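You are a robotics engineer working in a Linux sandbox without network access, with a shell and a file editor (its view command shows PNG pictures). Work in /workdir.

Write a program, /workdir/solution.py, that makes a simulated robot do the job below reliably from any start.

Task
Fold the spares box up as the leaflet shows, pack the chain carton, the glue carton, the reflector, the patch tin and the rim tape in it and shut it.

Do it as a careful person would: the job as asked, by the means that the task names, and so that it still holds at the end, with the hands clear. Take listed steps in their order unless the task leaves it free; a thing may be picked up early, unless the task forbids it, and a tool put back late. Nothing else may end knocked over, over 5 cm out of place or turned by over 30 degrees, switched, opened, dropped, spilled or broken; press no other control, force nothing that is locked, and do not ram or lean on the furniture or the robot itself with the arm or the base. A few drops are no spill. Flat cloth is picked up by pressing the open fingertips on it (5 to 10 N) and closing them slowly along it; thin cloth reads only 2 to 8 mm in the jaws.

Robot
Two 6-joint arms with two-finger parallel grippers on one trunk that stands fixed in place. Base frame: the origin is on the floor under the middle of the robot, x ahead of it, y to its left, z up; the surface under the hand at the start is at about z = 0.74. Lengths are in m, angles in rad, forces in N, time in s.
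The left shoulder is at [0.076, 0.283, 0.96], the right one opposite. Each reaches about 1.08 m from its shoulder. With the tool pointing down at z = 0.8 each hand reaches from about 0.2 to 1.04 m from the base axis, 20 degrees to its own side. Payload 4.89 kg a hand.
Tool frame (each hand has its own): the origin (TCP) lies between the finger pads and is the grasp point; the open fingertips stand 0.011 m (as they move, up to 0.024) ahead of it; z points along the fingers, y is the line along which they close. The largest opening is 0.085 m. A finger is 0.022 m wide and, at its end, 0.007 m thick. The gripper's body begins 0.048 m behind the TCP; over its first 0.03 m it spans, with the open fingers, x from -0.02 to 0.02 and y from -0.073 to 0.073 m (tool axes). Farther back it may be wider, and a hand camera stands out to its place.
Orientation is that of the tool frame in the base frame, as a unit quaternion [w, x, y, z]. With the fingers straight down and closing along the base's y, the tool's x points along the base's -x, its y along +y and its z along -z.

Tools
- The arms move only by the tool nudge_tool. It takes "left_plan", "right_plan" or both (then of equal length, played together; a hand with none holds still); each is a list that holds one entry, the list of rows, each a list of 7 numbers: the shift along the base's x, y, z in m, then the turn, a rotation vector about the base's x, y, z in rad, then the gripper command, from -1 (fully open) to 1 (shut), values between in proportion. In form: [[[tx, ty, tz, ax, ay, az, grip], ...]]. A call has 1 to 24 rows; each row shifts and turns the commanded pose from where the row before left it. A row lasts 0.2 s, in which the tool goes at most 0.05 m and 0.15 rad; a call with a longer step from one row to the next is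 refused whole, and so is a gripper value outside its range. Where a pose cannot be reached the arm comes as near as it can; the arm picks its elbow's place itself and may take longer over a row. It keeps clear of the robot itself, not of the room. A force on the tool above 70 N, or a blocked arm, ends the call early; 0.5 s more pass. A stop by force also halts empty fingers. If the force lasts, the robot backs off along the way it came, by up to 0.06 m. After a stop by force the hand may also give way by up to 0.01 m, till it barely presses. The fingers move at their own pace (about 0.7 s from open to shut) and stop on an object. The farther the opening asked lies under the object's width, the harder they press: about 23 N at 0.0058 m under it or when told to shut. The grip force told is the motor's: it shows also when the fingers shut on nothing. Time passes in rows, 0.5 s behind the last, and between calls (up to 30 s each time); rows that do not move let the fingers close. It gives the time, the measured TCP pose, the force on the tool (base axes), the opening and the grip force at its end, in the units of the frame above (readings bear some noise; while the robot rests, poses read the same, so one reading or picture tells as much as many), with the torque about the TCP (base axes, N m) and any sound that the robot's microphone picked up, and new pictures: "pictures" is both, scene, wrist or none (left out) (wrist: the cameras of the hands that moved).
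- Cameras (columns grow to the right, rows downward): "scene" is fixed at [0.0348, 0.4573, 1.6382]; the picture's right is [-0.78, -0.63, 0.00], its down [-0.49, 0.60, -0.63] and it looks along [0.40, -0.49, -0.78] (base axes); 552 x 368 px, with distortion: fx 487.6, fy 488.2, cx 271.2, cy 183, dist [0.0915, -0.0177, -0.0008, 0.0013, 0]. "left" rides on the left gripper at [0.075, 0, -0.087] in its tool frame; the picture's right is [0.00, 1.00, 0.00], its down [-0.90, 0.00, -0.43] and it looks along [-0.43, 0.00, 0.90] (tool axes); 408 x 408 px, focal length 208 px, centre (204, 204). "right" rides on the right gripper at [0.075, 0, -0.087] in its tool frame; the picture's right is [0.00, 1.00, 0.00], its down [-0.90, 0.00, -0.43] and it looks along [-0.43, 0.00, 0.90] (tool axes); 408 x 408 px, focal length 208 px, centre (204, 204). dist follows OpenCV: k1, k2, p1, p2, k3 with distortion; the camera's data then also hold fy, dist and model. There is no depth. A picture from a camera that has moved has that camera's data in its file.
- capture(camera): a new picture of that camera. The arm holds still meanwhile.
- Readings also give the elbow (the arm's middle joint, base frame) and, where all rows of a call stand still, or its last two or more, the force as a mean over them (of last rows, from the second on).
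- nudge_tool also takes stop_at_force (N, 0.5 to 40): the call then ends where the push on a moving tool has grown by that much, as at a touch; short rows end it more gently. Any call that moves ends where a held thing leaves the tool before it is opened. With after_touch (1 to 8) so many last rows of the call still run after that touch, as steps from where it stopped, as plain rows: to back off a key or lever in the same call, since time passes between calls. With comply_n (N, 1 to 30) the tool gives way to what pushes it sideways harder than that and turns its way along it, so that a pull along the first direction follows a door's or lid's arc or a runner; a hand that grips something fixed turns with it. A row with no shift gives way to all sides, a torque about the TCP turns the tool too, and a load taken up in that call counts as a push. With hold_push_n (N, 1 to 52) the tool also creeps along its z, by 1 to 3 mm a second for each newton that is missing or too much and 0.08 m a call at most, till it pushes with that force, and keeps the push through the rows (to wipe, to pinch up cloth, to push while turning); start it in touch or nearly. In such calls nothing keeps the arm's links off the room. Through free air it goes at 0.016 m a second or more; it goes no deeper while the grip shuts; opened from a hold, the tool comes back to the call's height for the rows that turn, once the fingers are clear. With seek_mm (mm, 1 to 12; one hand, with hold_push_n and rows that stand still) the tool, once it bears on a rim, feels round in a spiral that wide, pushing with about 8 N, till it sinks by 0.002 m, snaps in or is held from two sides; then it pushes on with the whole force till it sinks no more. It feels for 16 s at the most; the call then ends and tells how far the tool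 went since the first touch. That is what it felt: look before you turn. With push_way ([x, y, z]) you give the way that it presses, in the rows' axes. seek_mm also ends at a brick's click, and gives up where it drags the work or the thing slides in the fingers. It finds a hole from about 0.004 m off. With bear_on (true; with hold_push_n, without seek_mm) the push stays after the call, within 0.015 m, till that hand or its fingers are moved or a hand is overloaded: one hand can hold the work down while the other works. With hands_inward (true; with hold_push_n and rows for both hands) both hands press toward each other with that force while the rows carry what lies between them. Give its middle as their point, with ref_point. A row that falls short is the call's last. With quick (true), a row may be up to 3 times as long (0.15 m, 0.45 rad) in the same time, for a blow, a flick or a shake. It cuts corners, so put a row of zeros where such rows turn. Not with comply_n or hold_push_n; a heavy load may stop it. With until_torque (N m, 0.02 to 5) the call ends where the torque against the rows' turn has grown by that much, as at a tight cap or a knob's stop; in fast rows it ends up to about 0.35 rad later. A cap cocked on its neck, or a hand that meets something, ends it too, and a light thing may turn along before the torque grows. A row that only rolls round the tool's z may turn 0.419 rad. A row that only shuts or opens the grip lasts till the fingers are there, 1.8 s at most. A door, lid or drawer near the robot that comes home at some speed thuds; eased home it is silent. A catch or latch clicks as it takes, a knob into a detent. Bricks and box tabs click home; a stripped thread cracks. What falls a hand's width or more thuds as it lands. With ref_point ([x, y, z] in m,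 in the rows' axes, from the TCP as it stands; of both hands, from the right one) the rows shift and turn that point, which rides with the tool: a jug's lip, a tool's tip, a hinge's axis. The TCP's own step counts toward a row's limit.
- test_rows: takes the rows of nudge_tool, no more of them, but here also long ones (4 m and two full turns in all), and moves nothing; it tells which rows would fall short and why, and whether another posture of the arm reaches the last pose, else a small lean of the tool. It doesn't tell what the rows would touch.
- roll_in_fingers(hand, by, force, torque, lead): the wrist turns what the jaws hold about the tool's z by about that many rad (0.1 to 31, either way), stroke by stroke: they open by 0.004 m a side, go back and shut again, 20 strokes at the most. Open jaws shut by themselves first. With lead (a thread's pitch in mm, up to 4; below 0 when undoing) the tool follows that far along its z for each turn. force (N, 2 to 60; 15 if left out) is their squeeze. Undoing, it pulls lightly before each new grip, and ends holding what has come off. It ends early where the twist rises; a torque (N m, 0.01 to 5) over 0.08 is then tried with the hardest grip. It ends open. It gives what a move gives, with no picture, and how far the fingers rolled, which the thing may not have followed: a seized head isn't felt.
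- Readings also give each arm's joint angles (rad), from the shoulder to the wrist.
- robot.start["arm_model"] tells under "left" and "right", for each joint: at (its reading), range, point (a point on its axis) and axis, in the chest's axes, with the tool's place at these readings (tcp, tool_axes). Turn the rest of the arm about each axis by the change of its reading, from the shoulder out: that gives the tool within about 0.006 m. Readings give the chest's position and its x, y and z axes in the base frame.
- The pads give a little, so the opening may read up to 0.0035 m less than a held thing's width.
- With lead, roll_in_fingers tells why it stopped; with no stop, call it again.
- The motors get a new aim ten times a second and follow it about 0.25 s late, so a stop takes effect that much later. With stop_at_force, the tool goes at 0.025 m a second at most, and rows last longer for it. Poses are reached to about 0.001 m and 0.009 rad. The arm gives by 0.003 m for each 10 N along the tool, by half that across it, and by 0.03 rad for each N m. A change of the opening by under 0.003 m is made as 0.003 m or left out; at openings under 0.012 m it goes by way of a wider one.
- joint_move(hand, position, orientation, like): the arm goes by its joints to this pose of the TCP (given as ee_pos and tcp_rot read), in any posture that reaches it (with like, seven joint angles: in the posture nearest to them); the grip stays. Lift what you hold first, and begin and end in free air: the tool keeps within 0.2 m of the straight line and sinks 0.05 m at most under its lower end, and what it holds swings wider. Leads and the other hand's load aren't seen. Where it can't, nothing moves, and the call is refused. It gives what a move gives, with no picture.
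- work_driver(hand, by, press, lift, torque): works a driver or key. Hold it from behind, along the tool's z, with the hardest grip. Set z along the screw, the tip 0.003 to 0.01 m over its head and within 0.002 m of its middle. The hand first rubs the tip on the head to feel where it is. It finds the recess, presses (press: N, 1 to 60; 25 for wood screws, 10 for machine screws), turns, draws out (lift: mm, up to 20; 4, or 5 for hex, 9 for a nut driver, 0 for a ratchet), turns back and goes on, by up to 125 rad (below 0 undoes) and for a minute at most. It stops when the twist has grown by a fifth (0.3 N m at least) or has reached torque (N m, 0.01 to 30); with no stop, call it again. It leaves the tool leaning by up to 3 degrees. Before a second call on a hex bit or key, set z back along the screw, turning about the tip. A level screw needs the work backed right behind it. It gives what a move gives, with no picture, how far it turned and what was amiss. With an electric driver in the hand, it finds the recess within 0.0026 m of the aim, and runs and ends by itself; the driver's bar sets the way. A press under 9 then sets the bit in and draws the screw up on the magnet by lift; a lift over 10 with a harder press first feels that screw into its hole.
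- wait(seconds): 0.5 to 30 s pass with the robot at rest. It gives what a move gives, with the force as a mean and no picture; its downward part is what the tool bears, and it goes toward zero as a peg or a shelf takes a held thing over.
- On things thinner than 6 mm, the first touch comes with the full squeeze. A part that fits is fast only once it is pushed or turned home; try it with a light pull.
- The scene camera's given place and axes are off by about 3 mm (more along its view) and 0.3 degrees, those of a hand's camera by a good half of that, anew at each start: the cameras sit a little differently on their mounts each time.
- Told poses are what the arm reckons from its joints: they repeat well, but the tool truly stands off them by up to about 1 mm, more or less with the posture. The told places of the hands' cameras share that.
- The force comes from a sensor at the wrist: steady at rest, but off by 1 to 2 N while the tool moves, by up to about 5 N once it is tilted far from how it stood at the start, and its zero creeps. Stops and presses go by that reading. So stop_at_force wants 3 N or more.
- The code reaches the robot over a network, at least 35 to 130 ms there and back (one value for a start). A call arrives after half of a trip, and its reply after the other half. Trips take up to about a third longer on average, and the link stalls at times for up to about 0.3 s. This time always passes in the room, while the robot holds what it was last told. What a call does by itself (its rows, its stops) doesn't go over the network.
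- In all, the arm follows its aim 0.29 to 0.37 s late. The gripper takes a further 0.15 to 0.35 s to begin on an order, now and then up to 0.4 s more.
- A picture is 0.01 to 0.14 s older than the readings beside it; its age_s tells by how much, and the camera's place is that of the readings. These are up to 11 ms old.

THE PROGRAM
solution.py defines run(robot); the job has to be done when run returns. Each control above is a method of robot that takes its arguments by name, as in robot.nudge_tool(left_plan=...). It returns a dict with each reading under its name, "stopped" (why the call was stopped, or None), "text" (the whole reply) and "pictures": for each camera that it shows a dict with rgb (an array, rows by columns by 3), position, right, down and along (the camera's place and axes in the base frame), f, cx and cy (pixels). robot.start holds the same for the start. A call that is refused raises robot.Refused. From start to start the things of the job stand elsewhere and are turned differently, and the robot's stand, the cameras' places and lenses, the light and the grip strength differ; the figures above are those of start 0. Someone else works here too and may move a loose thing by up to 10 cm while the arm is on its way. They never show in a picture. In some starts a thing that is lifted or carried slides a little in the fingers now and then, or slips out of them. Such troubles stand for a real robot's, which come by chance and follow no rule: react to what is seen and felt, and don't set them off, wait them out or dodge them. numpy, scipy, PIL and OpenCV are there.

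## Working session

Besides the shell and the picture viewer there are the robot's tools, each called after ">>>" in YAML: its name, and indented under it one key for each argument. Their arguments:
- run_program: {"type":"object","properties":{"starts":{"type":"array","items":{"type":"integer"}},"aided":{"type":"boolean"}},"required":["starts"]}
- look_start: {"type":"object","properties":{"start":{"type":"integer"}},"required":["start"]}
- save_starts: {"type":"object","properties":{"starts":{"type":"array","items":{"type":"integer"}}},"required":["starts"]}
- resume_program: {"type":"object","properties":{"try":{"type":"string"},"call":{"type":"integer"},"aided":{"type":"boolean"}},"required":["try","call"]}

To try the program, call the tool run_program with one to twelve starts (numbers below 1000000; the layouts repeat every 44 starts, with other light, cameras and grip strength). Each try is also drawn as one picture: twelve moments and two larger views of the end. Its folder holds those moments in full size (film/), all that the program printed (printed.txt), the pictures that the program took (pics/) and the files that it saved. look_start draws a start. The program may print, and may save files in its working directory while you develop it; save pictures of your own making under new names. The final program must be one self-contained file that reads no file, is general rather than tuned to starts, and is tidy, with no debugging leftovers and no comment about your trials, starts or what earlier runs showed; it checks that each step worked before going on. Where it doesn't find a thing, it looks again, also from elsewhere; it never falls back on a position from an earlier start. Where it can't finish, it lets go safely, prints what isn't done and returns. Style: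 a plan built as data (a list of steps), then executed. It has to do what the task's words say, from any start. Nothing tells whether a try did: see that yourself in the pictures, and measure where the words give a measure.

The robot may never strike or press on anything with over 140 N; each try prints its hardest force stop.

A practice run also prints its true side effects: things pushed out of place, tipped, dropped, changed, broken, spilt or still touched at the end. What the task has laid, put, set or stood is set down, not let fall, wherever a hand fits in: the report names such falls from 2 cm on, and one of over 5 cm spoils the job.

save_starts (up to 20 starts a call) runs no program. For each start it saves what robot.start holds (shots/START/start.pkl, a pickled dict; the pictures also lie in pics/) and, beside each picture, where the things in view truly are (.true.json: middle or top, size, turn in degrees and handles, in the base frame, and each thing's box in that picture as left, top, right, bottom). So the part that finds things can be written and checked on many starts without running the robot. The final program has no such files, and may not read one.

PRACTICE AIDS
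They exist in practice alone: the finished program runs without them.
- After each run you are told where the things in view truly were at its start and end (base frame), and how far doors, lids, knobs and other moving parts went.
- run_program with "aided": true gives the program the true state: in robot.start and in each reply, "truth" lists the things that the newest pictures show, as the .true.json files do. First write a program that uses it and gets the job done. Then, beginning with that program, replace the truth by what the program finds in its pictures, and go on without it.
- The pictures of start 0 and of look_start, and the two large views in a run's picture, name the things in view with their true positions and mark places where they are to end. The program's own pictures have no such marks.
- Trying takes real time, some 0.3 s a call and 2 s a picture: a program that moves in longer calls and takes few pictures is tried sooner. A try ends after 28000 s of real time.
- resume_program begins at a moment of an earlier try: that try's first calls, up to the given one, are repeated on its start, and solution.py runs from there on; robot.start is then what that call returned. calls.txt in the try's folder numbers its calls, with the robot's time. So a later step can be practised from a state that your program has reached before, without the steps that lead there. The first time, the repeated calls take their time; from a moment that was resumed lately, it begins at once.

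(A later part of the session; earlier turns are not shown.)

```bash
cd /workdir; cat src/d_fold.py
```

```text
# ---------------------------------------------------------------- folding

def edge_points(*corners):
    """Points along a chain of straight card edges, as spheres without size, in mm."""
    return np.vstack([beads(a, b, 0, 12) for a, b in zip(corners, corners[1:])])


# The top edges that a hand has to keep clear of, and heights at which it passes over the box.
SIDES = np.vstack([edge_points([s * 45, -EAR, 53], [s * SIDE, -EAR, 53], [s * SIDE, EAR, 53],
                               [s * 45, EAR, 53]) for s in (-1, 1)])
TRAY = np.vstack([SIDES, edge_points([-SIDE, -85, 57], [SIDE, -85, 57])])
OVER_TRAY, OVER_LID = 110, 160


def check_pinch(hand, name):
    if not 1.5 < hand.opening() < 6:
        raise Missed(f'the {name} is not between the fingers')


class Step:
    """One step of the plan, with the ways in which it can be done.

    One hand works while the other, if the step has pins, holds the box down at one of them,
    clear of the card's edges. Fingertips pass over the box at the headroom's height.
    """
    title, name, folds, pins, card, headroom = '', '', {}, (), SIDES, OVER_LID

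    def __init__(self, number):
        self.number = number

    def ways(self):
        """The variants of the step, each as the arguments of the methods below."""
        raise NotImplementedError

    def spots(self, *way):
        """The spots that the working hand must reach, in their order."""
        raise NotImplementedError

    def helper_spots(self, *way):
        """Spots for the other hand, and where the working hand is meanwhile."""
        return None

    def allows(self, hand, pin, *way):
        """Whether this hand may work while the other holds there; the arms must not cross."""
        return (pin[1] > FRONT) if hand.name == 'left' else (pin[1] < BACK)

    def suits(self, rig, hand):
        """Whether this hand reaches what the step needs away from the box."""
        return True

    def do(self, rig, hand, *way):
        """Do the step, with the box already held if it has to be."""
        raise NotImplementedError

    def guesses(self, rig):
        """The box's folds if this step has worked, and if it has only worked in part."""
        return [{**rig.folds, **{name: share * angle + (1 - share) * rig.folds.get(name, 0)
                                 for name, angle in self.folds.items()}}
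                for share in (1, 0.6, 0.3, 0)]

    def worked(self, folds):
        """Whether the angles that were seen are near enough to those wanted."""
        return folds[self.name] > self.folds[self.name] - 18

    def check(self, rig, hand):
        """Look whether the box has its new shape, else note how far it has come."""
        seen = look(rig, hand, guesses=self.guesses(rig)).angles
        if not self.worked(seen):
            camera = hand.pose()[1][:, 0] @ rig.box.axes
            go_looking(rig, hand, 40 * Y, np.cross(camera, Z) * hand.arm.side)
            seen = look(rig, hand, stay=True, guesses=self.guesses(rig)).angles
        if not self.worked(seen):
            rig.folds.update({name: seen[name] for name in self.folds})
            raise Missed(f'the {self.name} is not folded far enough')
        rig.folds.update(self.folds)


class Crease(namedtuple('Crease', 'name at out width camera')):
    """A panel, the point of its crease where a finger works, and the way it lies out."""

    def spot(self, out, z):
        """An upright finger whose inner side is so far out from the crease."""
        return Spot(np.r_[self.at, z] + self.out * (out + FINGER), -Z, self.camera)

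    def at_edge(self, angle):
        """The finger's side against the panel's free edge."""
        c, s = cos_sin(angle)
        return self.spot(self.width * c + CARD / 2 * s, max(2, self.width * s - 13))

    def on_face(self, angle, out=-13):
        """The fingertip on the panel's outer face, so far out from its free edge."""
        c, s = cos_sin(angle)
        radius = self.width + out
        return self.spot(radius * c + CARD / 2 * s, radius * s + CARD / 2 * (1 - c))

    def outside(self, z):
        """The finger just beyond the free edge of the flat panel."""
        return self.spot(self.width + 6, z)

    def catch(self, hand, force, lift):
        """Press a fingertip on the flat panel's cut edge; return give, height and zero force."""
        hand.travel(self.outside(14))
        table = hand.touch(self.outside(-1.5))
        if table is not None and table > 2:
            return None
        z = (0.2 if table is None else table + 0.1) + lift
        hand.move(self.outside(z))
        hand.rig.wait(0.5)
        zero, give = hand.force(), 0.0
        while give < 16:
            hand.move(self.spot(self.width - give, z), step=2)
            missing = force - (hand.force() - zero) @ self.out
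            if missing < 1.2:
                return give, z, zero
            give += min(missing / 2.8, 3)
        return None

    def start(self, hand, top):
        """Lift the flat panel by the friction at its edge, so that it stays a little raised."""
        rig = hand.rig
        for force, lift in ((17, 0), (20, 0), (20, 0.7), (22, -0.3)):
            if rig.folds.get(self.name, 0) > 17:
                hand.travel(self.outside(2.5))
                return
            hand.other.bear(5 * self.out)
            caught = self.catch(hand, force, lift)
            if caught:
                give, z, zero = caught

                def arc(angle, extra=0):
                    c, s = cos_sin(angle)
                    return self.spot((self.width + extra) * c - give, z + (self.width + extra) * s)

                slow = np.degrees(np.arange(1, 21) / self.width)
                hand.move(*map(arc, slow))
                rig.wait(0.5)
                engaged = np.linalg.norm(hand.force() - zero) > 3.5
                hand.move(*map(arc, span(slow[-1], top, 2)))
                if engaged:
                    hand.move(arc(top, 8), arc(top - 15, 12), self.outside(2.5), step=10)
                    return
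            guesses = [{**rig.folds, self.name: angle} for angle in (0, 25)]
            rig.folds[self.name] = look(rig, hand, guesses=guesses).angles[self.name]
        raise Missed(f'the {self.name} does not come off the table')


class FoldUp(Step):
    """Fold a panel over to the top angle and hold it there, so that it springs back upright."""

    def __init__(self, number, name, points, out, width, top, seconds, rest=90):
        super().__init__(number)
        self.title, self.name = f'fold the {name} up', name
        self.points, self.out, self.width = points, out, width
        self.top, self.seconds, self.folds = top, seconds, {name: rest}
        if name.endswith('side'):
            self.folds.update({name.replace('side', ear): -35 for ear in ('back ear', 'front ear')})
            self.pins, self.headroom = list(product((0, -30, 30), (-45, -20, 0, 20, 45))), OVER_TRAY
        else:
            self.pins = list(product((0, -25, 25), (180, 205, 230, 250)))
            self.card = np.vstack([SIDES, edge_points(
                [-WING, 170, 47], [-WING, 318, 47], [WING, 318, 47], [WING, 170, 47])])

    def ways(self):
        return [(Crease(self.name, at, self.out, self.width, sign * self.out),)
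                for at in self.points for sign in (1, -1)]

    def spots(self, crease):
        return [crease.outside(0), crease.at_edge(60), crease.on_face(120),
                crease.on_face(self.top), crease.on_face(70, 25)]

    def allows(self, hand, pin, crease):
        """The push on the edge must not turn the box about the pin."""
        return abs(np.cross(np.r_[np.subtract(pin, crease.at), 0], self.out)[2]) <= 65

    def do(self, rig, hand, crease):
        crease.start(hand, 43)
        hand.move(*map(crease.at_edge, span(14, 90, 7)), step=5)
        hand.move(*map(crease.on_face, span(95, self.top, 4.5)))
        rig.wait(self.seconds)
        hand.move(*map(crease.on_face, span(self.top, 72, 8)), crease.on_face(70, 0),
                  crease.on_face(70, 25))


class FoldEar(Step):
    """Swing an ear in with a leaning finger, low down so that its side wall stays up."""
    pins = list(product((0, -30, 30), (-45, -20, 0, 20, 45, -180, 200, 260)))
    headroom = OVER_TRAY

    def __init__(self, number, side, end):
        super().__init__(number)
        self.name = f'{side} {end} ear'
        self.title, self.folds = f'fold the {self.name} in', {self.name: 91, f'{side} side': 87}
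        self.corner = np.array([1 if side == 'near' else -1, 1 if end == 'back' else -1, 1])

    def ways(self):
        return [(1,), (-1,)]

    def spot(self, angle, camera, z=9.5):
        """The finger on the ear's outer face, with the ear at that angle."""
        normal, along = self.corner * heading(angle), self.corner * heading(angle + 90)
        tip = self.corner * [SIDE, EAR, z] + 46 * along + (FINGER + 2) * normal
        facing = self.corner * heading(np.clip(angle, 10, 160))
        return Spot(tip, -Z - np.interp(angle, [-30, 10], [0, 0.2]) * normal, camera * facing)

    def spots(self, camera):
        return [self.spot(angle, camera) for angle in (-65, -20, 10, 40, 70, 100, 135, 165, 78)]

    def do(self, rig, hand, camera):
        hand.other.bear()
        hand.travel(self.spot(-65, camera))
        hand.move(*(self.spot(angle, camera) for angle in span(-55, 165, 6)), step=8)
        rig.wait(1.5)
        hand.move(*(self.spot(angle, camera) for angle in span(165, 80, 7)),
                  self.spot(78, camera, 30), self.spot(78, camera, 70), step=10)


class CurlFront(Step):
    """Raise the front wall, with the wall top and the inner wall curled over it."""
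    title, name, headroom = 'fold the front wall up', 'front wall', OVER_TRAY
    folds = {'front wall': 42, 'wall top': 6, 'inner wall': 46}
    pins = list(product((0, -30, 30), (0, 20, 45)))
    card = np.vstack([SIDES, edge_points([-SIDE, -40, 55], [SIDE, -40, 55])])

    def ways(self):
        return [(Crease('inner wall', (x, KNEE), -Y, 55, sign * Y),)
                for x in (0, 20, -20) for sign in (-1, 1)]

    @staticmethod
    def on_inner_wall(crease, wall, bend):
        """The fingertip on the inner wall, with the front wall and the roll at these angles."""
        out, z, _ = (WALL * heading(wall) + WALL_TOP * heading(wall + bend / 2)
                     + 33 * heading(wall + bend) + CARD / 2 * heading(wall + bend - 90))
        return crease.spot(out + KNEE - FRONT, z + CARD / 2)

    def spots(self, crease):
        return [crease.outside(0), self.on_inner_wall(crease, 75, 107),
                self.on_inner_wall(crease, 22, 40)]

    def do(self, rig, hand, crease):
        crease.start(hand, 36)
        hand.move(*(crease.spot(out, z) for out, z in (
            (55, 2), (53, 6), (49, 14), (43, 22), (34, 30), (22, 36), (12, 39), (2, 41))), step=3)
        hand.move(*(self.on_inner_wall(crease, wall, 88 + wall / 4) for wall in span(6, 75, 3)),
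                  step=4)
        rig.wait(1)
        hand.move(*(self.on_inner_wall(crease, *angles)
                    for angles in ((60, 85), (45, 65), (30, 50), (22, 40))), step=8)


class LockFront(Step):
    """Pinch the inner wall down over the ears, and press on the wall top till its tabs click."""
    title, headroom = 'fold the wall top over and the inner wall down', OVER_TRAY
    folds = {'near side': 89, 'far side': 89, 'front wall': 91, 'wall top': 86, 'inner wall': 94}
    pins, card = CurlFront.pins, CurlFront.card

    def ways(self):
        return list(product((1, -1), (Y, -Y)))

    @staticmethod
    def jaws(side, y, z, lean, gap):
        """Jaws across the wall near one of its ends, the outer finger's tip at y and z."""
        c, s = cos_sin(lean)
        return Spot(np.array([60 * side, y + gap / 2 * c, z + gap / 2 * s]), s * Y - c * Z,
                    side * X, gap)

    def on_wall(self, side, angle, lean, gap):
        """Jaws with the outer finger on the front wall, which stands at that angle."""
        c, s = cos_sin(angle)
        y, z = FRONT - 45 * c - CARD / 2 * s, 45 * s + CARD / 2 * (1 - c)
        return self.jaws(side, y, z, lean, gap)

    @staticmethod
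    def on_top(side, camera, z):
        """The helper's finger over the wall top, near the other end."""
        return Spot(np.array([-70 * side, -85, z]), 0.47 * side * X - Z, camera)

    def spots(self, side, _):
        start = self.jaws(side, -190, 56, 50, 85)
        return [raised(start, 140), start, self.jaws(side, -152, 24, 50, 85),
                self.on_wall(side, 88, 60, 85), self.on_wall(side, 88, 0, 44)]

    def helper_spots(self, side, camera):
        return ([self.on_top(side, camera, z) for z in (45, 90)],
                [self.jaws(side, -93.5, 22, 0, 25)])

    def pinch_low(self, hand, side):
        """Push the inner wall's foot home where its tabs have caught on the floor."""
        hand.move(self.jaws(side, -94, 27, 0, 36), step=4)
        hand.move(self.jaws(side, -94, 8, 0, 36), step=4)
        for gap in (28, 22, 16, 12):
            hand.move(self.jaws(side, -93.5, 8, 0, gap), step=2)
        hand.move(self.jaws(side, -90.9, 8, 0, 5))
        hand.rig.wait(0.5)

    def do(self, rig, hand, side, camera):
        hand.travel(self.jaws(side, -190, 56, 50, 85), height=140)
        hand.move(self.jaws(side, -152, 24, 50, 85), step=20)
        hand.move(*(self.on_wall(side, angle, 50 + (angle - 35) / 5.3, 85)
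                    for angle in span(35, 88, 6)), step=8)
        for gap in (66, 46):
            hand.move(self.on_wall(side, 88, 60, gap), step=4)
        hand.move(*(self.on_wall(side, 88, lean, 44) for lean in span(50, 0, 10)))
        for gap, z in ((33, 36), (23, 27), (13, 22)):
            hand.move(self.jaws(side, -93.5, z, 0, gap), step=4)
        hand.move(self.jaws(side, -90.9, 21, 0, 5))
        rig.wait(0.5)
        if hand.opening() > 12:
            self.pinch_low(hand, side)
        if not 6 < hand.opening() < 13:
            raise Missed('the inner wall is not folded down')
        hand.other.travel(self.on_top(side, camera, 72), height=90)
        for depth, gap in ((46, 13), (44, 20), (43, 25)):
            hand.other.move(self.on_top(side, camera, depth), step=2)
            hand.grip(gap)
            if rig.clicks >= 2:
                break
            hand.grip(5)
        hand.grip(25)
        hand.other.rise()
        hand.rise()

    def check(self, rig, hand):
        rig.folds.update(self.folds)
        if rig.clicks < 2:
            raise Missed('the tabs did not click into their slots')
        rig.locked = set(rig.folds)


class RaiseBack(Step):
    """Raise the lid's end, take it by the flap and swing the back wall upright with it.

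    The lid's weight pulls the wall down again until the box is shut.
    """
    title, name = 'fold the back wall up', 'back wall'
    folds = {'back wall': 11, 'lid': 9, 'flap': 9}
    pins = list(product((0, -30, 30), (-20, 0, 20)))
    card = np.vstack([TRAY, edge_points([-SIDE, 80, 110], [SIDE, 80, 110], [SIDE, 70, 170],
                                        [-SIDE, 70, 170], [-SIDE, 50, 260], [SIDE, 50, 260])])

    def ways(self):
        return [(Crease('lid', (0, BACK + WALL), Y, LID + 44.8, sign * Y), camera)
                for sign in (1, -1) for camera in (X, -X)]

    @staticmethod
    def jaws(y, z, camera, gap):
        """Jaws that lean over the lid's end, the lower finger's tip at y and z."""
        c, s = cos_sin(42)
        return Spot(np.array([0, y - gap / 2 * s, z + gap / 2 * c]), -c * Y - s * Z, camera, gap)

    @staticmethod
    def on_flap(wall, camera, gap=0):
        """Jaws on the flap, with the back wall at that angle."""
        lid = wall + 10
        flap = lid + np.interp(wall, [0, 90], [32, 0])
        y, z, _ = WALL * heading(wall) + (LID - wall / 60) * heading(lid) + 22 * heading(flap)
        c, s = cos_sin(flap)
        return Spot(np.array([0, BACK + y, CARD / 2 + z]), -c * Y - s * Z, camera, gap)

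    def spots(self, crease, camera):
        return [crease.outside(0), crease.at_edge(42), self.jaws(380, 12, camera, 60),
                *(self.on_flap(wall, camera) for wall in (0, 30, 60, 90)),
                self.jaws(380, 40, camera, 60)]

    def do(self, rig, hand, crease, camera):
        rig.headroom = self.headroom
        crease.start(hand, 42)
        hand.travel(self.jaws(380, 12, camera, 60))
        hand.move(self.jaws(338, 12, camera, 60), self.on_flap(0, camera, 60), step=8)
        hand.grip(0)
        check_pinch(hand, 'flap')
        hand.move(*(self.on_flap(wall, camera) for wall in span(2, 90, 3)), step=15)
        rig.wait(2)
        check_pinch(hand, 'flap')
        hand.move(*(self.on_flap(wall, camera) for wall in span(90, 6, 3)), step=15)
        hand.grip(60)
        hand.move(self.jaws(390, 45, camera, 60), step=15)


class LiftLid(Step):
    """Swing the lid up by a wing and back, so that it stays high enough to get under it."""
    title, name = 'lift the lid', 'lid'
    folds = {'back wall': 14, 'lid': 7}

    def ways(self):
        return list(product((WING, -WING), (1, -1)))

    @staticmethod
    def on_wing(x, camera, angle, gap=0, height=22):
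        """Jaws on a wing, with the lid at that angle to the table."""
        y, z, _ = WALL * heading(0.85 * angle) + 90 * heading(angle) + height * heading(angle + 90)
        c, s = cos_sin(angle - 42)
        tip = np.array([x, BACK + y, CARD / 2 + z])
        return Spot(tip, s * Y - c * Z, camera * (c * Y + s * Z), gap)

    def spots(self, *way):
        swing = [self.on_wing(*way, angle) for angle in (0, 45, 88)]
        return [self.on_wing(*way, 0, 30, 70), *swing, self.on_wing(*way, 22, 30, 70)]

    def do(self, rig, hand, *way):
        look(rig, hand)
        hand.travel(self.on_wing(*way, 0, 30, 70))
        hand.move(self.on_wing(*way, 0, 30), step=10)
        hand.grip(0)
        check_pinch(hand, 'wing')
        hand.move(*(self.on_wing(*way, angle) for angle in span(3, 88, 4)), step=12)
        rig.wait(2)
        check_pinch(hand, 'wing')
        hand.move(*(self.on_wing(*way, angle) for angle in span(88, 22, 4)), step=12)
        hand.grip(30)
        hand.move(self.on_wing(*way, 22, 30, 70), step=15)

    def worked(self, folds):
        return folds['back wall'] + folds['lid'] > 10


class ShutLid(Step):
    """Swing the lid over with one hand while the other steers the flap in behind the front."""
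    title, name = 'shut the lid', 'lid'
    folds = {'back wall': 88, 'lid': 94}

    def ways(self):
        return [(x, (-1.2 * x, skew, side)) for skew in (0, 30, -30) for x in (-45, 45)
                for side in (1, -1)]

    @staticmethod
    def on_lid(x, wall, lid):
        """A leaning finger on the lid's outer face, at these angles of the two creases."""
        y, z, _ = (WALL * heading(wall) + 150 * heading(wall + lid)
                   + CARD / 2 * heading(wall + lid - 90))
        c, s = cos_sin(np.interp(wall + lid, [20, 60, 90, 180], [55, 45, 35, 15]))
        return Spot(np.array([x, BACK + y + FINGER * c, CARD / 2 + z - FINGER * s]),
                    -s * Y - c * Z, -Y)

    def behind(self, x, y):
        """The finger low behind the lid, ready to go under it."""
        return self.on_lid(x, 17, 0)._replace(tip=np.array([x, y, 12.0]))

    @staticmethod
    def at_flap(y, x, skew, side):
        """A leaning finger that has pushed the flap's edge to y, from straight or askew."""
        z = np.interp(y, [-105, -82], [77, 67])
        return Spot(np.array([x, y - FINGER * abs(cos_sin(skew)[1]), z]),
                    1.4 * heading(90 + skew) - Z, side * heading(skew))

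    def spots(self, x, *_):
        return [self.behind(x, 350)] + [
            self.on_lid(x, *angles) for angles in ((17, 0), (55, 5), (90, 8), (90, 50), (90, 90))]

    def helper_spots(self, x, guide):
        return ([self.at_flap(y, *guide) for y in (-150, -73)],
                [self.on_lid(x, 90, lid) for lid in (72, 80)])

    def do(self, rig, hand, x, guide):
        hand.other.travel(self.at_flap(-150, *guide))
        look(rig, hand, guesses=[rig.folds, *self.guesses(rig)] if rig.misses[self] else None)
        hand.travel(self.behind(x, 350))
        rig.headroom = 240
        hand.move(self.behind(x, 310), self.on_lid(x, 17, 0), step=8)
        hand.move(*(self.on_lid(x, 0.92 * angle, 0.08 * angle) for angle in span(20, 97, 4)),
                  *(self.on_lid(x, 90, lid) for lid in span(10, 30, 4)), step=12)
        if hand.move(*(self.on_lid(x, 90, lid) for lid in span(33, 72, 4)), step=5, guard=10):
            raise Missed('the wings do not go in')
        hand.other.move(self.at_flap(-110, *guide))
        hand.other.move(*(self.at_flap(y, *guide) for y in (-105, -92)), step=4)
        for y in (-76, -73, -70):
            hand.other.move(self.at_flap(y, *guide), step=4)
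            if not hand.move(self.on_lid(x, 90, 78), step=3, guard=14):
                break
            hand.move(self.on_lid(x, 90, 71), step=3)
        else:
            raise Missed('the flap does not go in')
        hand.other.move(self.at_flap(-150, *guide))
        hand.move(self.on_lid(x, 90, 86), self.on_lid(x, 90, 91), step=3, guard=10)
        rig.wait(5)
        hand.move(self.on_lid(x, 90, 86), step=2)
        hand.other.park()

    def guesses(self, rig):
        stages = (88, 94), (88, 82), (88, 73), (82, 60), (65, 50), (50, 45), (14, 7)
        return [{**rig.folds, 'back wall': wall, 'lid': lid} for wall, lid in stages]

    def worked(self, folds):
        return folds['back wall'] + folds['lid'] > 174
```

```bash
cd /workdir; cat src/a_base.py src/b_arm.py
```

```text
"""Folds the spares box as its leaflet shows, packs the five spares and shuts it.

Work is laid out in the box's own frame, in mm and degrees: the origin lies on the table
under the middle of the floor, +X points to the side nearest the robot, +Y to the lid.
Card springs back, so every crease is bent well past the angle at which it has to rest.
"""
import re
from collections import Counter, namedtuple
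from contextlib import suppress
from copy import deepcopy
from functools import lru_cache
from itertools import product

import cv2
import numpy as np
from scipy.spatial.distance import cdist
from scipy.spatial.transform import Rotation

TABLE = 0.74
X, Y, Z = np.eye(3)

# The blank: where its creases lie and how wide its panels are.
CARD = 3.0
SIDE, EAR, FRONT, KNEE, BACK, WING = 101.4, 88.3, -91.5, -148.0, 91.6, 96.8
WALL, WALL_TOP, LID = 53.1, 6.7, 173.2

# Half the width of a fingertip.
FINGER = 11.0

# A pose of a hand: its fingertips, the way they point, the side of its camera, its opening.
Spot = namedtuple('Spot', 'tip along camera gap', defaults=[0])


class Failed(Exception):
    """The job cannot go on."""


class Missed(Failed):
    """A step did not work, but may be tried again."""


def unit(v):
    return v / np.linalg.norm(v, axis=-1, keepdims=True)


def cos_sin(degrees):
    return np.cos(np.radians(degrees)), np.sin(np.radians(degrees))


def dot(a, b):
    return (a * b).sum(-1, keepdims=True)


def turn(vector):
    """The rotation matrix of a rotation vector in rad."""
    return Rotation.from_rotvec(vector).as_matrix()


def heading(degrees):
    return np.array([*cos_sin(degrees), 0])


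def span(first, last, step):
    """Evenly spaced values from first to last, at most step apart."""
    return np.linspace(first, last, int(np.ceil(abs(last - first) / step)) + 1)


def upright(x, y, z, camera, gap=0):
    return Spot(np.array([x, y, z], float), -Z, camera, gap)


def raised(spot, z):
    return spot._replace(tip=np.array([spot.tip[0], spot.tip[1], z]))


class Frame:
    """A frame on the table top: x and y in m and yaw in rad in the base frame, mm inside."""

    def __init__(self, x, y, yaw):
        self.place = np.array([x, y, yaw], float)
        self.origin = np.array([x, y, TABLE])
        self.axes = turn(yaw * Z)

    def to_base(self, points):
        return self.origin + np.asarray(points, float) @ self.axes.T / 1000

    def to_local(self, points):
        return (np.asarray(points, float) - self.origin) @ self.axes * 1000

    def shifted(self, x, y, degrees=0.0):
        return Frame(*self.to_base([x, y, 0])[:2], self.place[2] + np.radians(degrees))

    def toward(self, other, share):
        return Frame(*(self.place + (other.place - self.place) * share))

    def distance(self, other):
        """About how far, in mm, a point of the box lies apart in the two frames."""
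        points = 100 * np.array([X, -X, Y, -Y])
        return 1000 * np.linalg.norm(self.to_base(points) - other.to_base(points), axis=1).max()


# ---------------------------------------------------------------- arms

# Bulges of a hand's way through free air: forward, to its own side and up, the least first.
DETOURS = sorted(product(span(-0.16, 0.16, 0.08), (-0.08, 0, 0.08, 0.16, 0.28), (0, 0.1, 0.2)),
                 key=np.linalg.norm)


def tip_length(gap):
    """How far, in m, the fingertips stand ahead of the TCP at an opening in mm."""
    return np.interp(gap, [0, 9, 21, 42, 64, 85], [23.7, 24.6, 25.0, 23.4, 19.3, 12.8]) / 1000


def poses_for(spots, box):
    """The TCP positions and tool axes, in the base frame, for spots in the box's frame."""
    tip, along, camera, gap = (np.array(column, float) for column in zip(*spots))
    along = unit(along)
    camera = unit(camera - along * dot(camera, along))
    tool = box.axes @ np.stack([camera, np.cross(along, camera), along], -1)
    return box.to_base(tip) - tool[:, :, 2] * tip_length(gap)[:, None], tool


def beads(first, last, radius, count):
    """Spheres (x, y, z, radius) along a line, or along each of many lines."""
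    centres = np.linspace(first, last, count, axis=-2)
    return np.concatenate([centres, np.full_like(centres[..., :1], radius)], -1)


@lru_cache
def gripper_spheres(gap):
    """The gripper and its camera as spheres in the tool frame, in m."""
    half, tip = gap / 2000, tip_length(gap)
    parts = [beads([0, 0, -0.085], [0, 0, -0.142], 0.043, 3),
             beads([-0.042, 0, -0.095], [-0.042, 0, -0.13], 0.024, 2),
             [[0.08, 0, -0.1, 0.028], [0.05, 0, -0.115, 0.015]]]
    for side in (-1, 1):
        parts += [beads([0, side * (half + 0.001), tip - 0.006],
                        [0, side * (half + 0.004), tip - 0.034], 0.011, 3),
                  beads([0, side * (half + 0.017), tip - 0.048],
                        [0, side * (0.052 + half / 4), -0.068 - half / 3], 0.018, 4)]
    return np.vstack(parts)


def grippers(tcp, tool, gaps):
    """The gripper's spheres in the base frame at each pose."""
    spheres = np.array([gripper_spheres(gap) for gap in np.broadcast_to(gaps, len(tcp))])
    spheres[..., :3] = spheres[..., :3] @ tool.transpose(0, 2, 1) + tcp[:, None]
    return spheres


def clearance(these, those):
    """The least distance in mm from each of many sets of spheres to all of the others."""
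    those = those.reshape(-1, 4)
    apart = cdist(these.reshape(-1, 4)[:, :3], those[:, :3]) - those[:, 3]
    return 1000 * (apart.min(1).reshape(these.shape[:-1]) - these[..., 3]).min(-1)


class Arm:
    """One arm's reach and rough shape, with the elbow up, for many poses at once."""

    def __init__(self, model, chest):
        point, axis = np.array(model['point']), np.array(model['axis'])
        self.base = point[0] + chest
        self.side = np.sign(-self.base[1])
        self.upper, self.fore = (np.linalg.norm(np.cross(point[j] - point[i], axis[1]))
                                 for i, j in ((1, 3), (3, 4)))
        self.shoulder, self.offset = np.abs((point[[1, 5]] - point[0]) @ axis[1])
        self.wrist, self.tool = np.abs(axis[5:] @ (model['tcp'] - point[5]))

    def layout(self, tcp, along):
        """The wrist's middle, the arm's plane as two level ways, and the wrist's forward way."""
        middle = tcp - self.tool * along
        x, y, _ = (middle - self.base).T
        pan = np.arctan2(y, x) - self.side * np.arcsin(np.minimum(1, self.offset / np.hypot(x, y)))
        out = np.stack([np.cos(pan), np.sin(pan), 0 * pan], -1)
        across = np.cross(Z, out)
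        return middle, out, self.side * across, unit(np.cross(along, across))

    def roll(self, tcp, tool):
        """The last joint's angle at each pose."""
        camera, along = tool[:, :, 0], tool[:, :, 2]
        back = -self.layout(tcp, along)[3]
        return np.arctan2(dot(np.cross(back, camera), along), dot(back, camera))

    def rolls_freely(self, tcp, tool):
        """Whether the wrist can go from each pose to the next without passing its stop."""
        return (np.abs(np.diff(self.roll(tcp, tool), axis=0)) < np.pi).all()

    def rolled(self, tcp, along, roll):
        """The tool's axes at each place, with the last joint at these angles."""
        back = -self.layout(tcp, along)[3]
        camera = np.cos(roll) * back + np.sin(roll) * np.cross(along, back)
        return np.stack([camera, np.cross(along, camera), along], -1)

    def shape(self, tcp, tool, gaps):
        """The arm as spheres at each pose, and by about how many mm each is within reach.

        The spheres run from the post to the gripper; the caps of the joints come last.
        """
        along = tool[:, :, 2]
        middle, out, inward, forward = self.layout(tcp, along)
        knuckle = middle - self.wrist * forward
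        r, h = dot(knuckle - self.base, out), dot(knuckle - self.base, Z)
        reach = np.hypot(r, h)
        rise = np.arctan2(h, r) + np.arccos(np.clip(
            (reach ** 2 + self.upper ** 2 - self.fore ** 2) / (2 * reach * self.upper), -1, 1))
        base = self.base + 0 * tcp
        elbow = base + self.upper * (np.cos(rise) * out + np.sin(rise) * Z)
        wrist, shoulder = knuckle - self.offset * inward, self.shoulder * inward
        spheres = np.concatenate([
            beads(base - 0.15 * Z, base, 0.065, 3), beads(base, base + shoulder, 0.065, 3),
            beads(base + shoulder, elbow + shoulder, 0.058, 8),
            beads(elbow + shoulder, elbow, 0.06, 3), beads(elbow, wrist, 0.043, 9),
            beads(wrist - 0.015 * inward, knuckle, 0.043, 4),
            beads(knuckle - 0.02 * forward, middle, 0.043, 4),
            beads(middle - 0.02 * along, middle + 0.1 * along, 0.043, 4),
            grippers(tcp, tool, gaps),
            beads(base + 1.1 * shoulder, base, 0.08, 1),
            beads(elbow + 1.15 * shoulder, elbow, 0.102, 1), beads(elbow, elbow, 0.08, 1),
            beads(wrist - 0.02 * inward, wrist, 0.058, 2)], 1)
        root, end = spheres[:, :14, None], spheres[:, None, 25:-5]
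        fold = np.linalg.norm(root[..., :3] - end[..., :3], axis=-1) - root[..., 3] - end[..., 3]
        ease = np.c_[1000 * (self.upper + self.fore - 0.008 - reach), 1000 * (r - 0.06),
                     1000 * fold.min((1, 2)) - 28, 150 * (2.98 - np.abs(self.roll(tcp, tool)))]
        return spheres, ease.min(1)


class Room:
    """What stands round the box: the robot's slab, the leaflet, the board of spares and the rack.

    The table's frame lies at its near left corner, and the rack stands beside that end.
    """

    def __init__(self):
        self.table = self.leaflet = self.board = None

    def clearance(self, spheres, board=True):
        """The least distance in mm from each set of spheres to these things."""
        centre, radius = spheres[..., :3], 1000 * spheres[..., 3]
        apart = 1000 * np.hypot(np.maximum(centre[..., 0] - 0.162, 0),
                                np.maximum(centre[..., 2] - 0.8, 0))
        if self.table:
            u, v, z = np.moveaxis(self.table.to_local(centre), -1, 0)
            apart = np.minimum(apart, np.hypot(np.maximum(390 - u, 0), np.maximum(15 - v, 0)))
        if self.leaflet:
            u, v, z = np.moveaxis(self.leaflet.to_local(centre), -1, 0)
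            apart = np.minimum(apart, np.max(
                [np.abs(u) - 215, 0.42 * z - 0.907 * v, z - 268, v - 200], 0))
        if self.board and board:
            u, v, z = np.moveaxis(self.board.to_local(centre), -1, 0)
            apart = np.minimum(apart, np.max([np.abs(u) - 80, np.abs(v) - 145, z - 33], 0))
        return (apart - radius).min(-1)


class Hand:
    """Moves one hand through spots of the box's frame, at least APART mm from the other arm."""
    APART = 12

    def __init__(self, rig, name):
        self.rig, self.name, self.other = rig, name, None
        self.arm = Arm(rig.reading['arm_model'][name], np.array(rig.reading['chest position']))
        self.gap = min(85, round(self.opening()))
        self.aim = self.pose()
        self.pin = self.unloaded = self.carrying = self.home = self.parked = None
        self.set_home(0.33, -0.58 if name == 'right' else 0.42)

    def set_home(self, x, y):
        """Choose where the hand parks; return the mm that it has to spare there."""
        self.home = np.array([x, y, 1.09]), turn(np.pi * Y)
        self.parked = self.arm.shape(self.home[0][None], self.home[1][None], 85)[0]
        return self.rig.room.clearance(self.parked[0, 3:])

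    def read(self, what):
        return np.array(self.rig.reading[f'{self.name}_{what}'], float)

    def pose(self):
        w, x, y, z = self.read('tcp_rot')
        return self.read('ee_pos'), Rotation.from_quat([x, y, z, w]).as_matrix()

    def opening(self):
        return 1000 * float(self.read('finger_gap'))

    def force(self):
        return self.read('wrist_force') @ self.rig.box.axes

    def tip(self):
        tcp, tool = self.pose()
        return self.rig.box.to_local(tcp + tool[:, 2] * tip_length(self.gap))

    def spheres(self):
        tcp, tool = self.pose()
        return self.arm.shape(tcp[None], tool[None], self.gap)[0]

    def fits(self, spots, box, board=True):
        """The arm's spheres at these spots, and its mm to spare while the other is parked."""
        spheres, ease = self.arm.shape(*poses_for(spots, box), [spot.gap for spot in spots])
        return spheres, np.min([ease, self.rig.room.clearance(spheres[:, 3:], board) - 3,
                                clearance(spheres, self.other.parked) - self.APART], 0)

    def play(self, rows, **options):
        """Send rows of shifts and turns, with the opening that the hand is to have."""
        plan = [[[*map(float, row), 1 - 2 * self.gap / 85] for row in rows]]
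        return self.rig.call('nudge_tool', **{f'{self.name}_plan': plan}, **options)

    def follow(self, tcps, tools, step=40, guard=None):
        """Go through poses, step mm a row. With a guard in N, say whether a touch ended it."""
        rows, goals = [], []
        for goal, (tcp, tool) in enumerate(zip(tcps, tools)):
            shift, twist = tcp - self.aim[0], Rotation.from_matrix(tool @ self.aim[1].T).as_rotvec()
            count = int(max(1000 * np.linalg.norm(shift) / step, np.linalg.norm(twist) / 0.14)) + 1
            rows += [np.r_[shift, twist] / count] * count
            goals += [goal] * count
            self.aim = tcp, tool
        options = {'stop_at_force': guard} if guard else {}
        for first in range(0, len(rows), 24):
            reply = self.play(rows[first:first + 24], **options)
            stopped = reply['stopped'] or ('out of reach' in reply['text'] and 'out of reach')
            if not stopped:
                continue
            self.aim = self.pose()
            let_go = re.search(r'row (\d+).*left the tool', stopped)
            if let_go and self.carrying:
                raise Missed(f'the {self.carrying} slipped out of the fingers')
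            if let_go:
                goal = goals[first + int(let_go[1]) - 1]
                return self.follow(tcps[goal:], tools[goal:], step, guard)
            if guard and reply['stopped']:
                return True
            self.rig.margin += 8
            raise Missed(f'the {self.name} hand was stopped: {stopped}')
        return False

    def move(self, *spots, step=40, guard=None):
        self.gap = spots[-1].gap
        return self.follow(*poses_for(spots, self.rig.box), step, guard)

    def grip(self, gap):
        """Set the opening where the hand stands and return the opening that it reads."""
        self.gap = gap
        self.play(np.zeros((1, 6)))
        self.rig.wait(0.5)
        return self.opening()

    def rise(self, height=None):
        """Go straight up until the fingertips are over the box, or at least that high."""
        self.aim = tcp, tool = self.pose()
        rise = ((height or self.rig.headroom) - self.tip()[2]) / 1000
        if rise > 0.002:
            tcps = tcp + np.minimum(rise, [0.004, 0.01, rise / 2, rise])[:, None] * Z
            tools = np.array([tool] * 4)
            apart = clearance(self.arm.shape(tcps, tools, self.gap)[0], self.other.spheres())
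            if apart.min() < min(0, apart[0] - 2):
                raise Missed(f'the {self.name} hand is hemmed in')
            self.follow(tcps, tools)
        self.pin = None

    def cross(self, tcp, tool):
        """Go to a pose on a way that is clear of the other arm and the room."""
        first, facing = self.pose()
        ends = np.array([first, tcp])
        rolls = self.arm.roll(ends, np.array([facing, tool]))
        count = int(max(np.ptp(rolls) / 0.12, np.linalg.norm(tcp - first) / 0.035)) + 6
        t = np.linspace(0, 1, count)[:, None]
        along = unit(facing[:, 2] * (1 - t) + tool[:, 2] * t)
        line = first + (tcp - first) * t + abs(tcp[2] - first[2]) * t * (1 - t) * Z
        ways = []
        for detour in DETOURS:
            tcps = line + np.multiply(detour, [1, -self.arm.side, 1]) * np.sin(np.pi * t)
            tools = self.arm.rolled(tcps, along, rolls[0] * (1 - t) + rolls[1] * t)
            spheres, ease = self.arm.shape(tcps, tools, self.gap)
            if self.carrying:
                end = 0.03 * tools[:, :, 0]
                spheres = np.concatenate([spheres, beads(tcps - end, tcps + end, 0.024, 3)], 1)
            spare = np.array([ease, self.rig.room.clearance(spheres[:, 3:]) - 10,
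                              clearance(spheres, self.other.spheres()) - self.APART - 6])
            wanted = np.minimum(self.rig.margin, spare[:, [0, -1]].min(1))
            ways.append(((wanted - spare.min(1)).max(), tcps, tools))
            if ways[-1][0] < 2:
                break
        lack, tcps, tools = min(ways, key=lambda way: way[0])
        if lack > max(2, self.rig.margin + 7):
            raise Failed(f'the {self.name} hand finds no free way')
        self.follow(tcps[1:], tools[1:])
        self.aim = self.pose()

    def travel(self, spot, height=None):
        """Go up, across and down to a spot in free air."""
        height = height or self.rig.headroom
        self.rise(height)
        self.gap = spot.gap
        tcps, tools = poses_for([raised(spot, max(height, spot.tip[2]))], self.rig.box)
        self.cross(tcps[0], tools[0])
        self.move(spot)
        self.aim = self.pose()

    def park(self):
        """Go out of the other arm's way."""
        if np.linalg.norm(self.pose()[0] - self.home[0]) > 0.01:
            self.rise()
            self.cross(*self.home)

    def touch(self, spot, guard=4, step=1):
        """Feel down to a spot; return the fingertips' height at a touch, else None."""
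        return self.tip()[2] if self.move(spot, step=step, guard=guard) else None

    def let_go(self):
        """Set down what the hand carries and open it if it grips anything."""
        self.aim = tcp, tool = self.pose()
        gripping, carrying, self.carrying = self.opening() > self.gap + 1.4, self.carrying, None
        if gripping and carrying:
            self.follow([tcp - self.tip()[2] / 1000 * Z], [tool], step=2, guard=4)
        if gripping:
            self.grip(min(85, round(self.opening()) + (8 if carrying else 22)))

    def bear(self, push=0 * Z):
        """Press down and stay so, pushing sideways by as many N as asked."""
        excess = (self.force() - self.unloaded + push) * [1, 1, 0]
        self.play([np.r_[self.rig.box.axes @ excess / 3200, 0, 0, 0]] + [np.zeros(6)] * 4,
                  hold_push_n=35, bear_on=True, push_way=[0, 0, -1])
        self.aim = self.pose()


class Rig:
    """The robot with its newest readings, and what is known about the box and the room.

    The margin is how many mm more than usual the arms are to keep to spare. Until the box is
    found, its frame lies in the middle of the work area.
    """

    def __init__(self, robot):
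        self.robot, self.reading, self.clicks = robot, robot.start, 0
        self.misses, self.margin = Counter(), 0
        self.box, self.room = Frame(0.55, -0.15, np.pi), Room()
        self.folds, self.locked, self.spares, self.headroom = {}, set(), {}, 110
        self.mounts = {camera: np.zeros(6) for camera in ('scene', 'left', 'right')}
        self.hands = self.left, self.right = Hand(self, 'left'), Hand(self, 'right')
        self.left.other, self.right.other = self.right, self.left

    def call(self, control, **arguments):
        """Use one of the robot's controls; keep its readings and count the clicks heard."""
        try:
            reply = getattr(self.robot, control)(**arguments)
        except self.robot.Refused as refusal:
            raise Failed(f'{control} was refused: {refusal}') from refusal
        if 'left_ee_pos' in reply:
            self.reading = reply
        self.clicks += sum(line.count('click') for line in reply['text'].splitlines()
                           if line.startswith('heard'))
        return reply

    def wait(self, seconds):
        self.call('wait', seconds=seconds)

    def let_go(self):
        """Free both hands and take them away."""
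        for action in (self.left.let_go, self.right.let_go, self.park):
            with suppress(Failed):
                action()

    def park(self):
        """Park both hands, the one that holds the box last unless it hems the other in."""
        first, last = sorted(self.hands, key=lambda hand: (hand.pin is not None, -hand.tip()[2]))
        try:
            first.park()
        except Failed:
            last.park()
            first.park()
        last.park()
```

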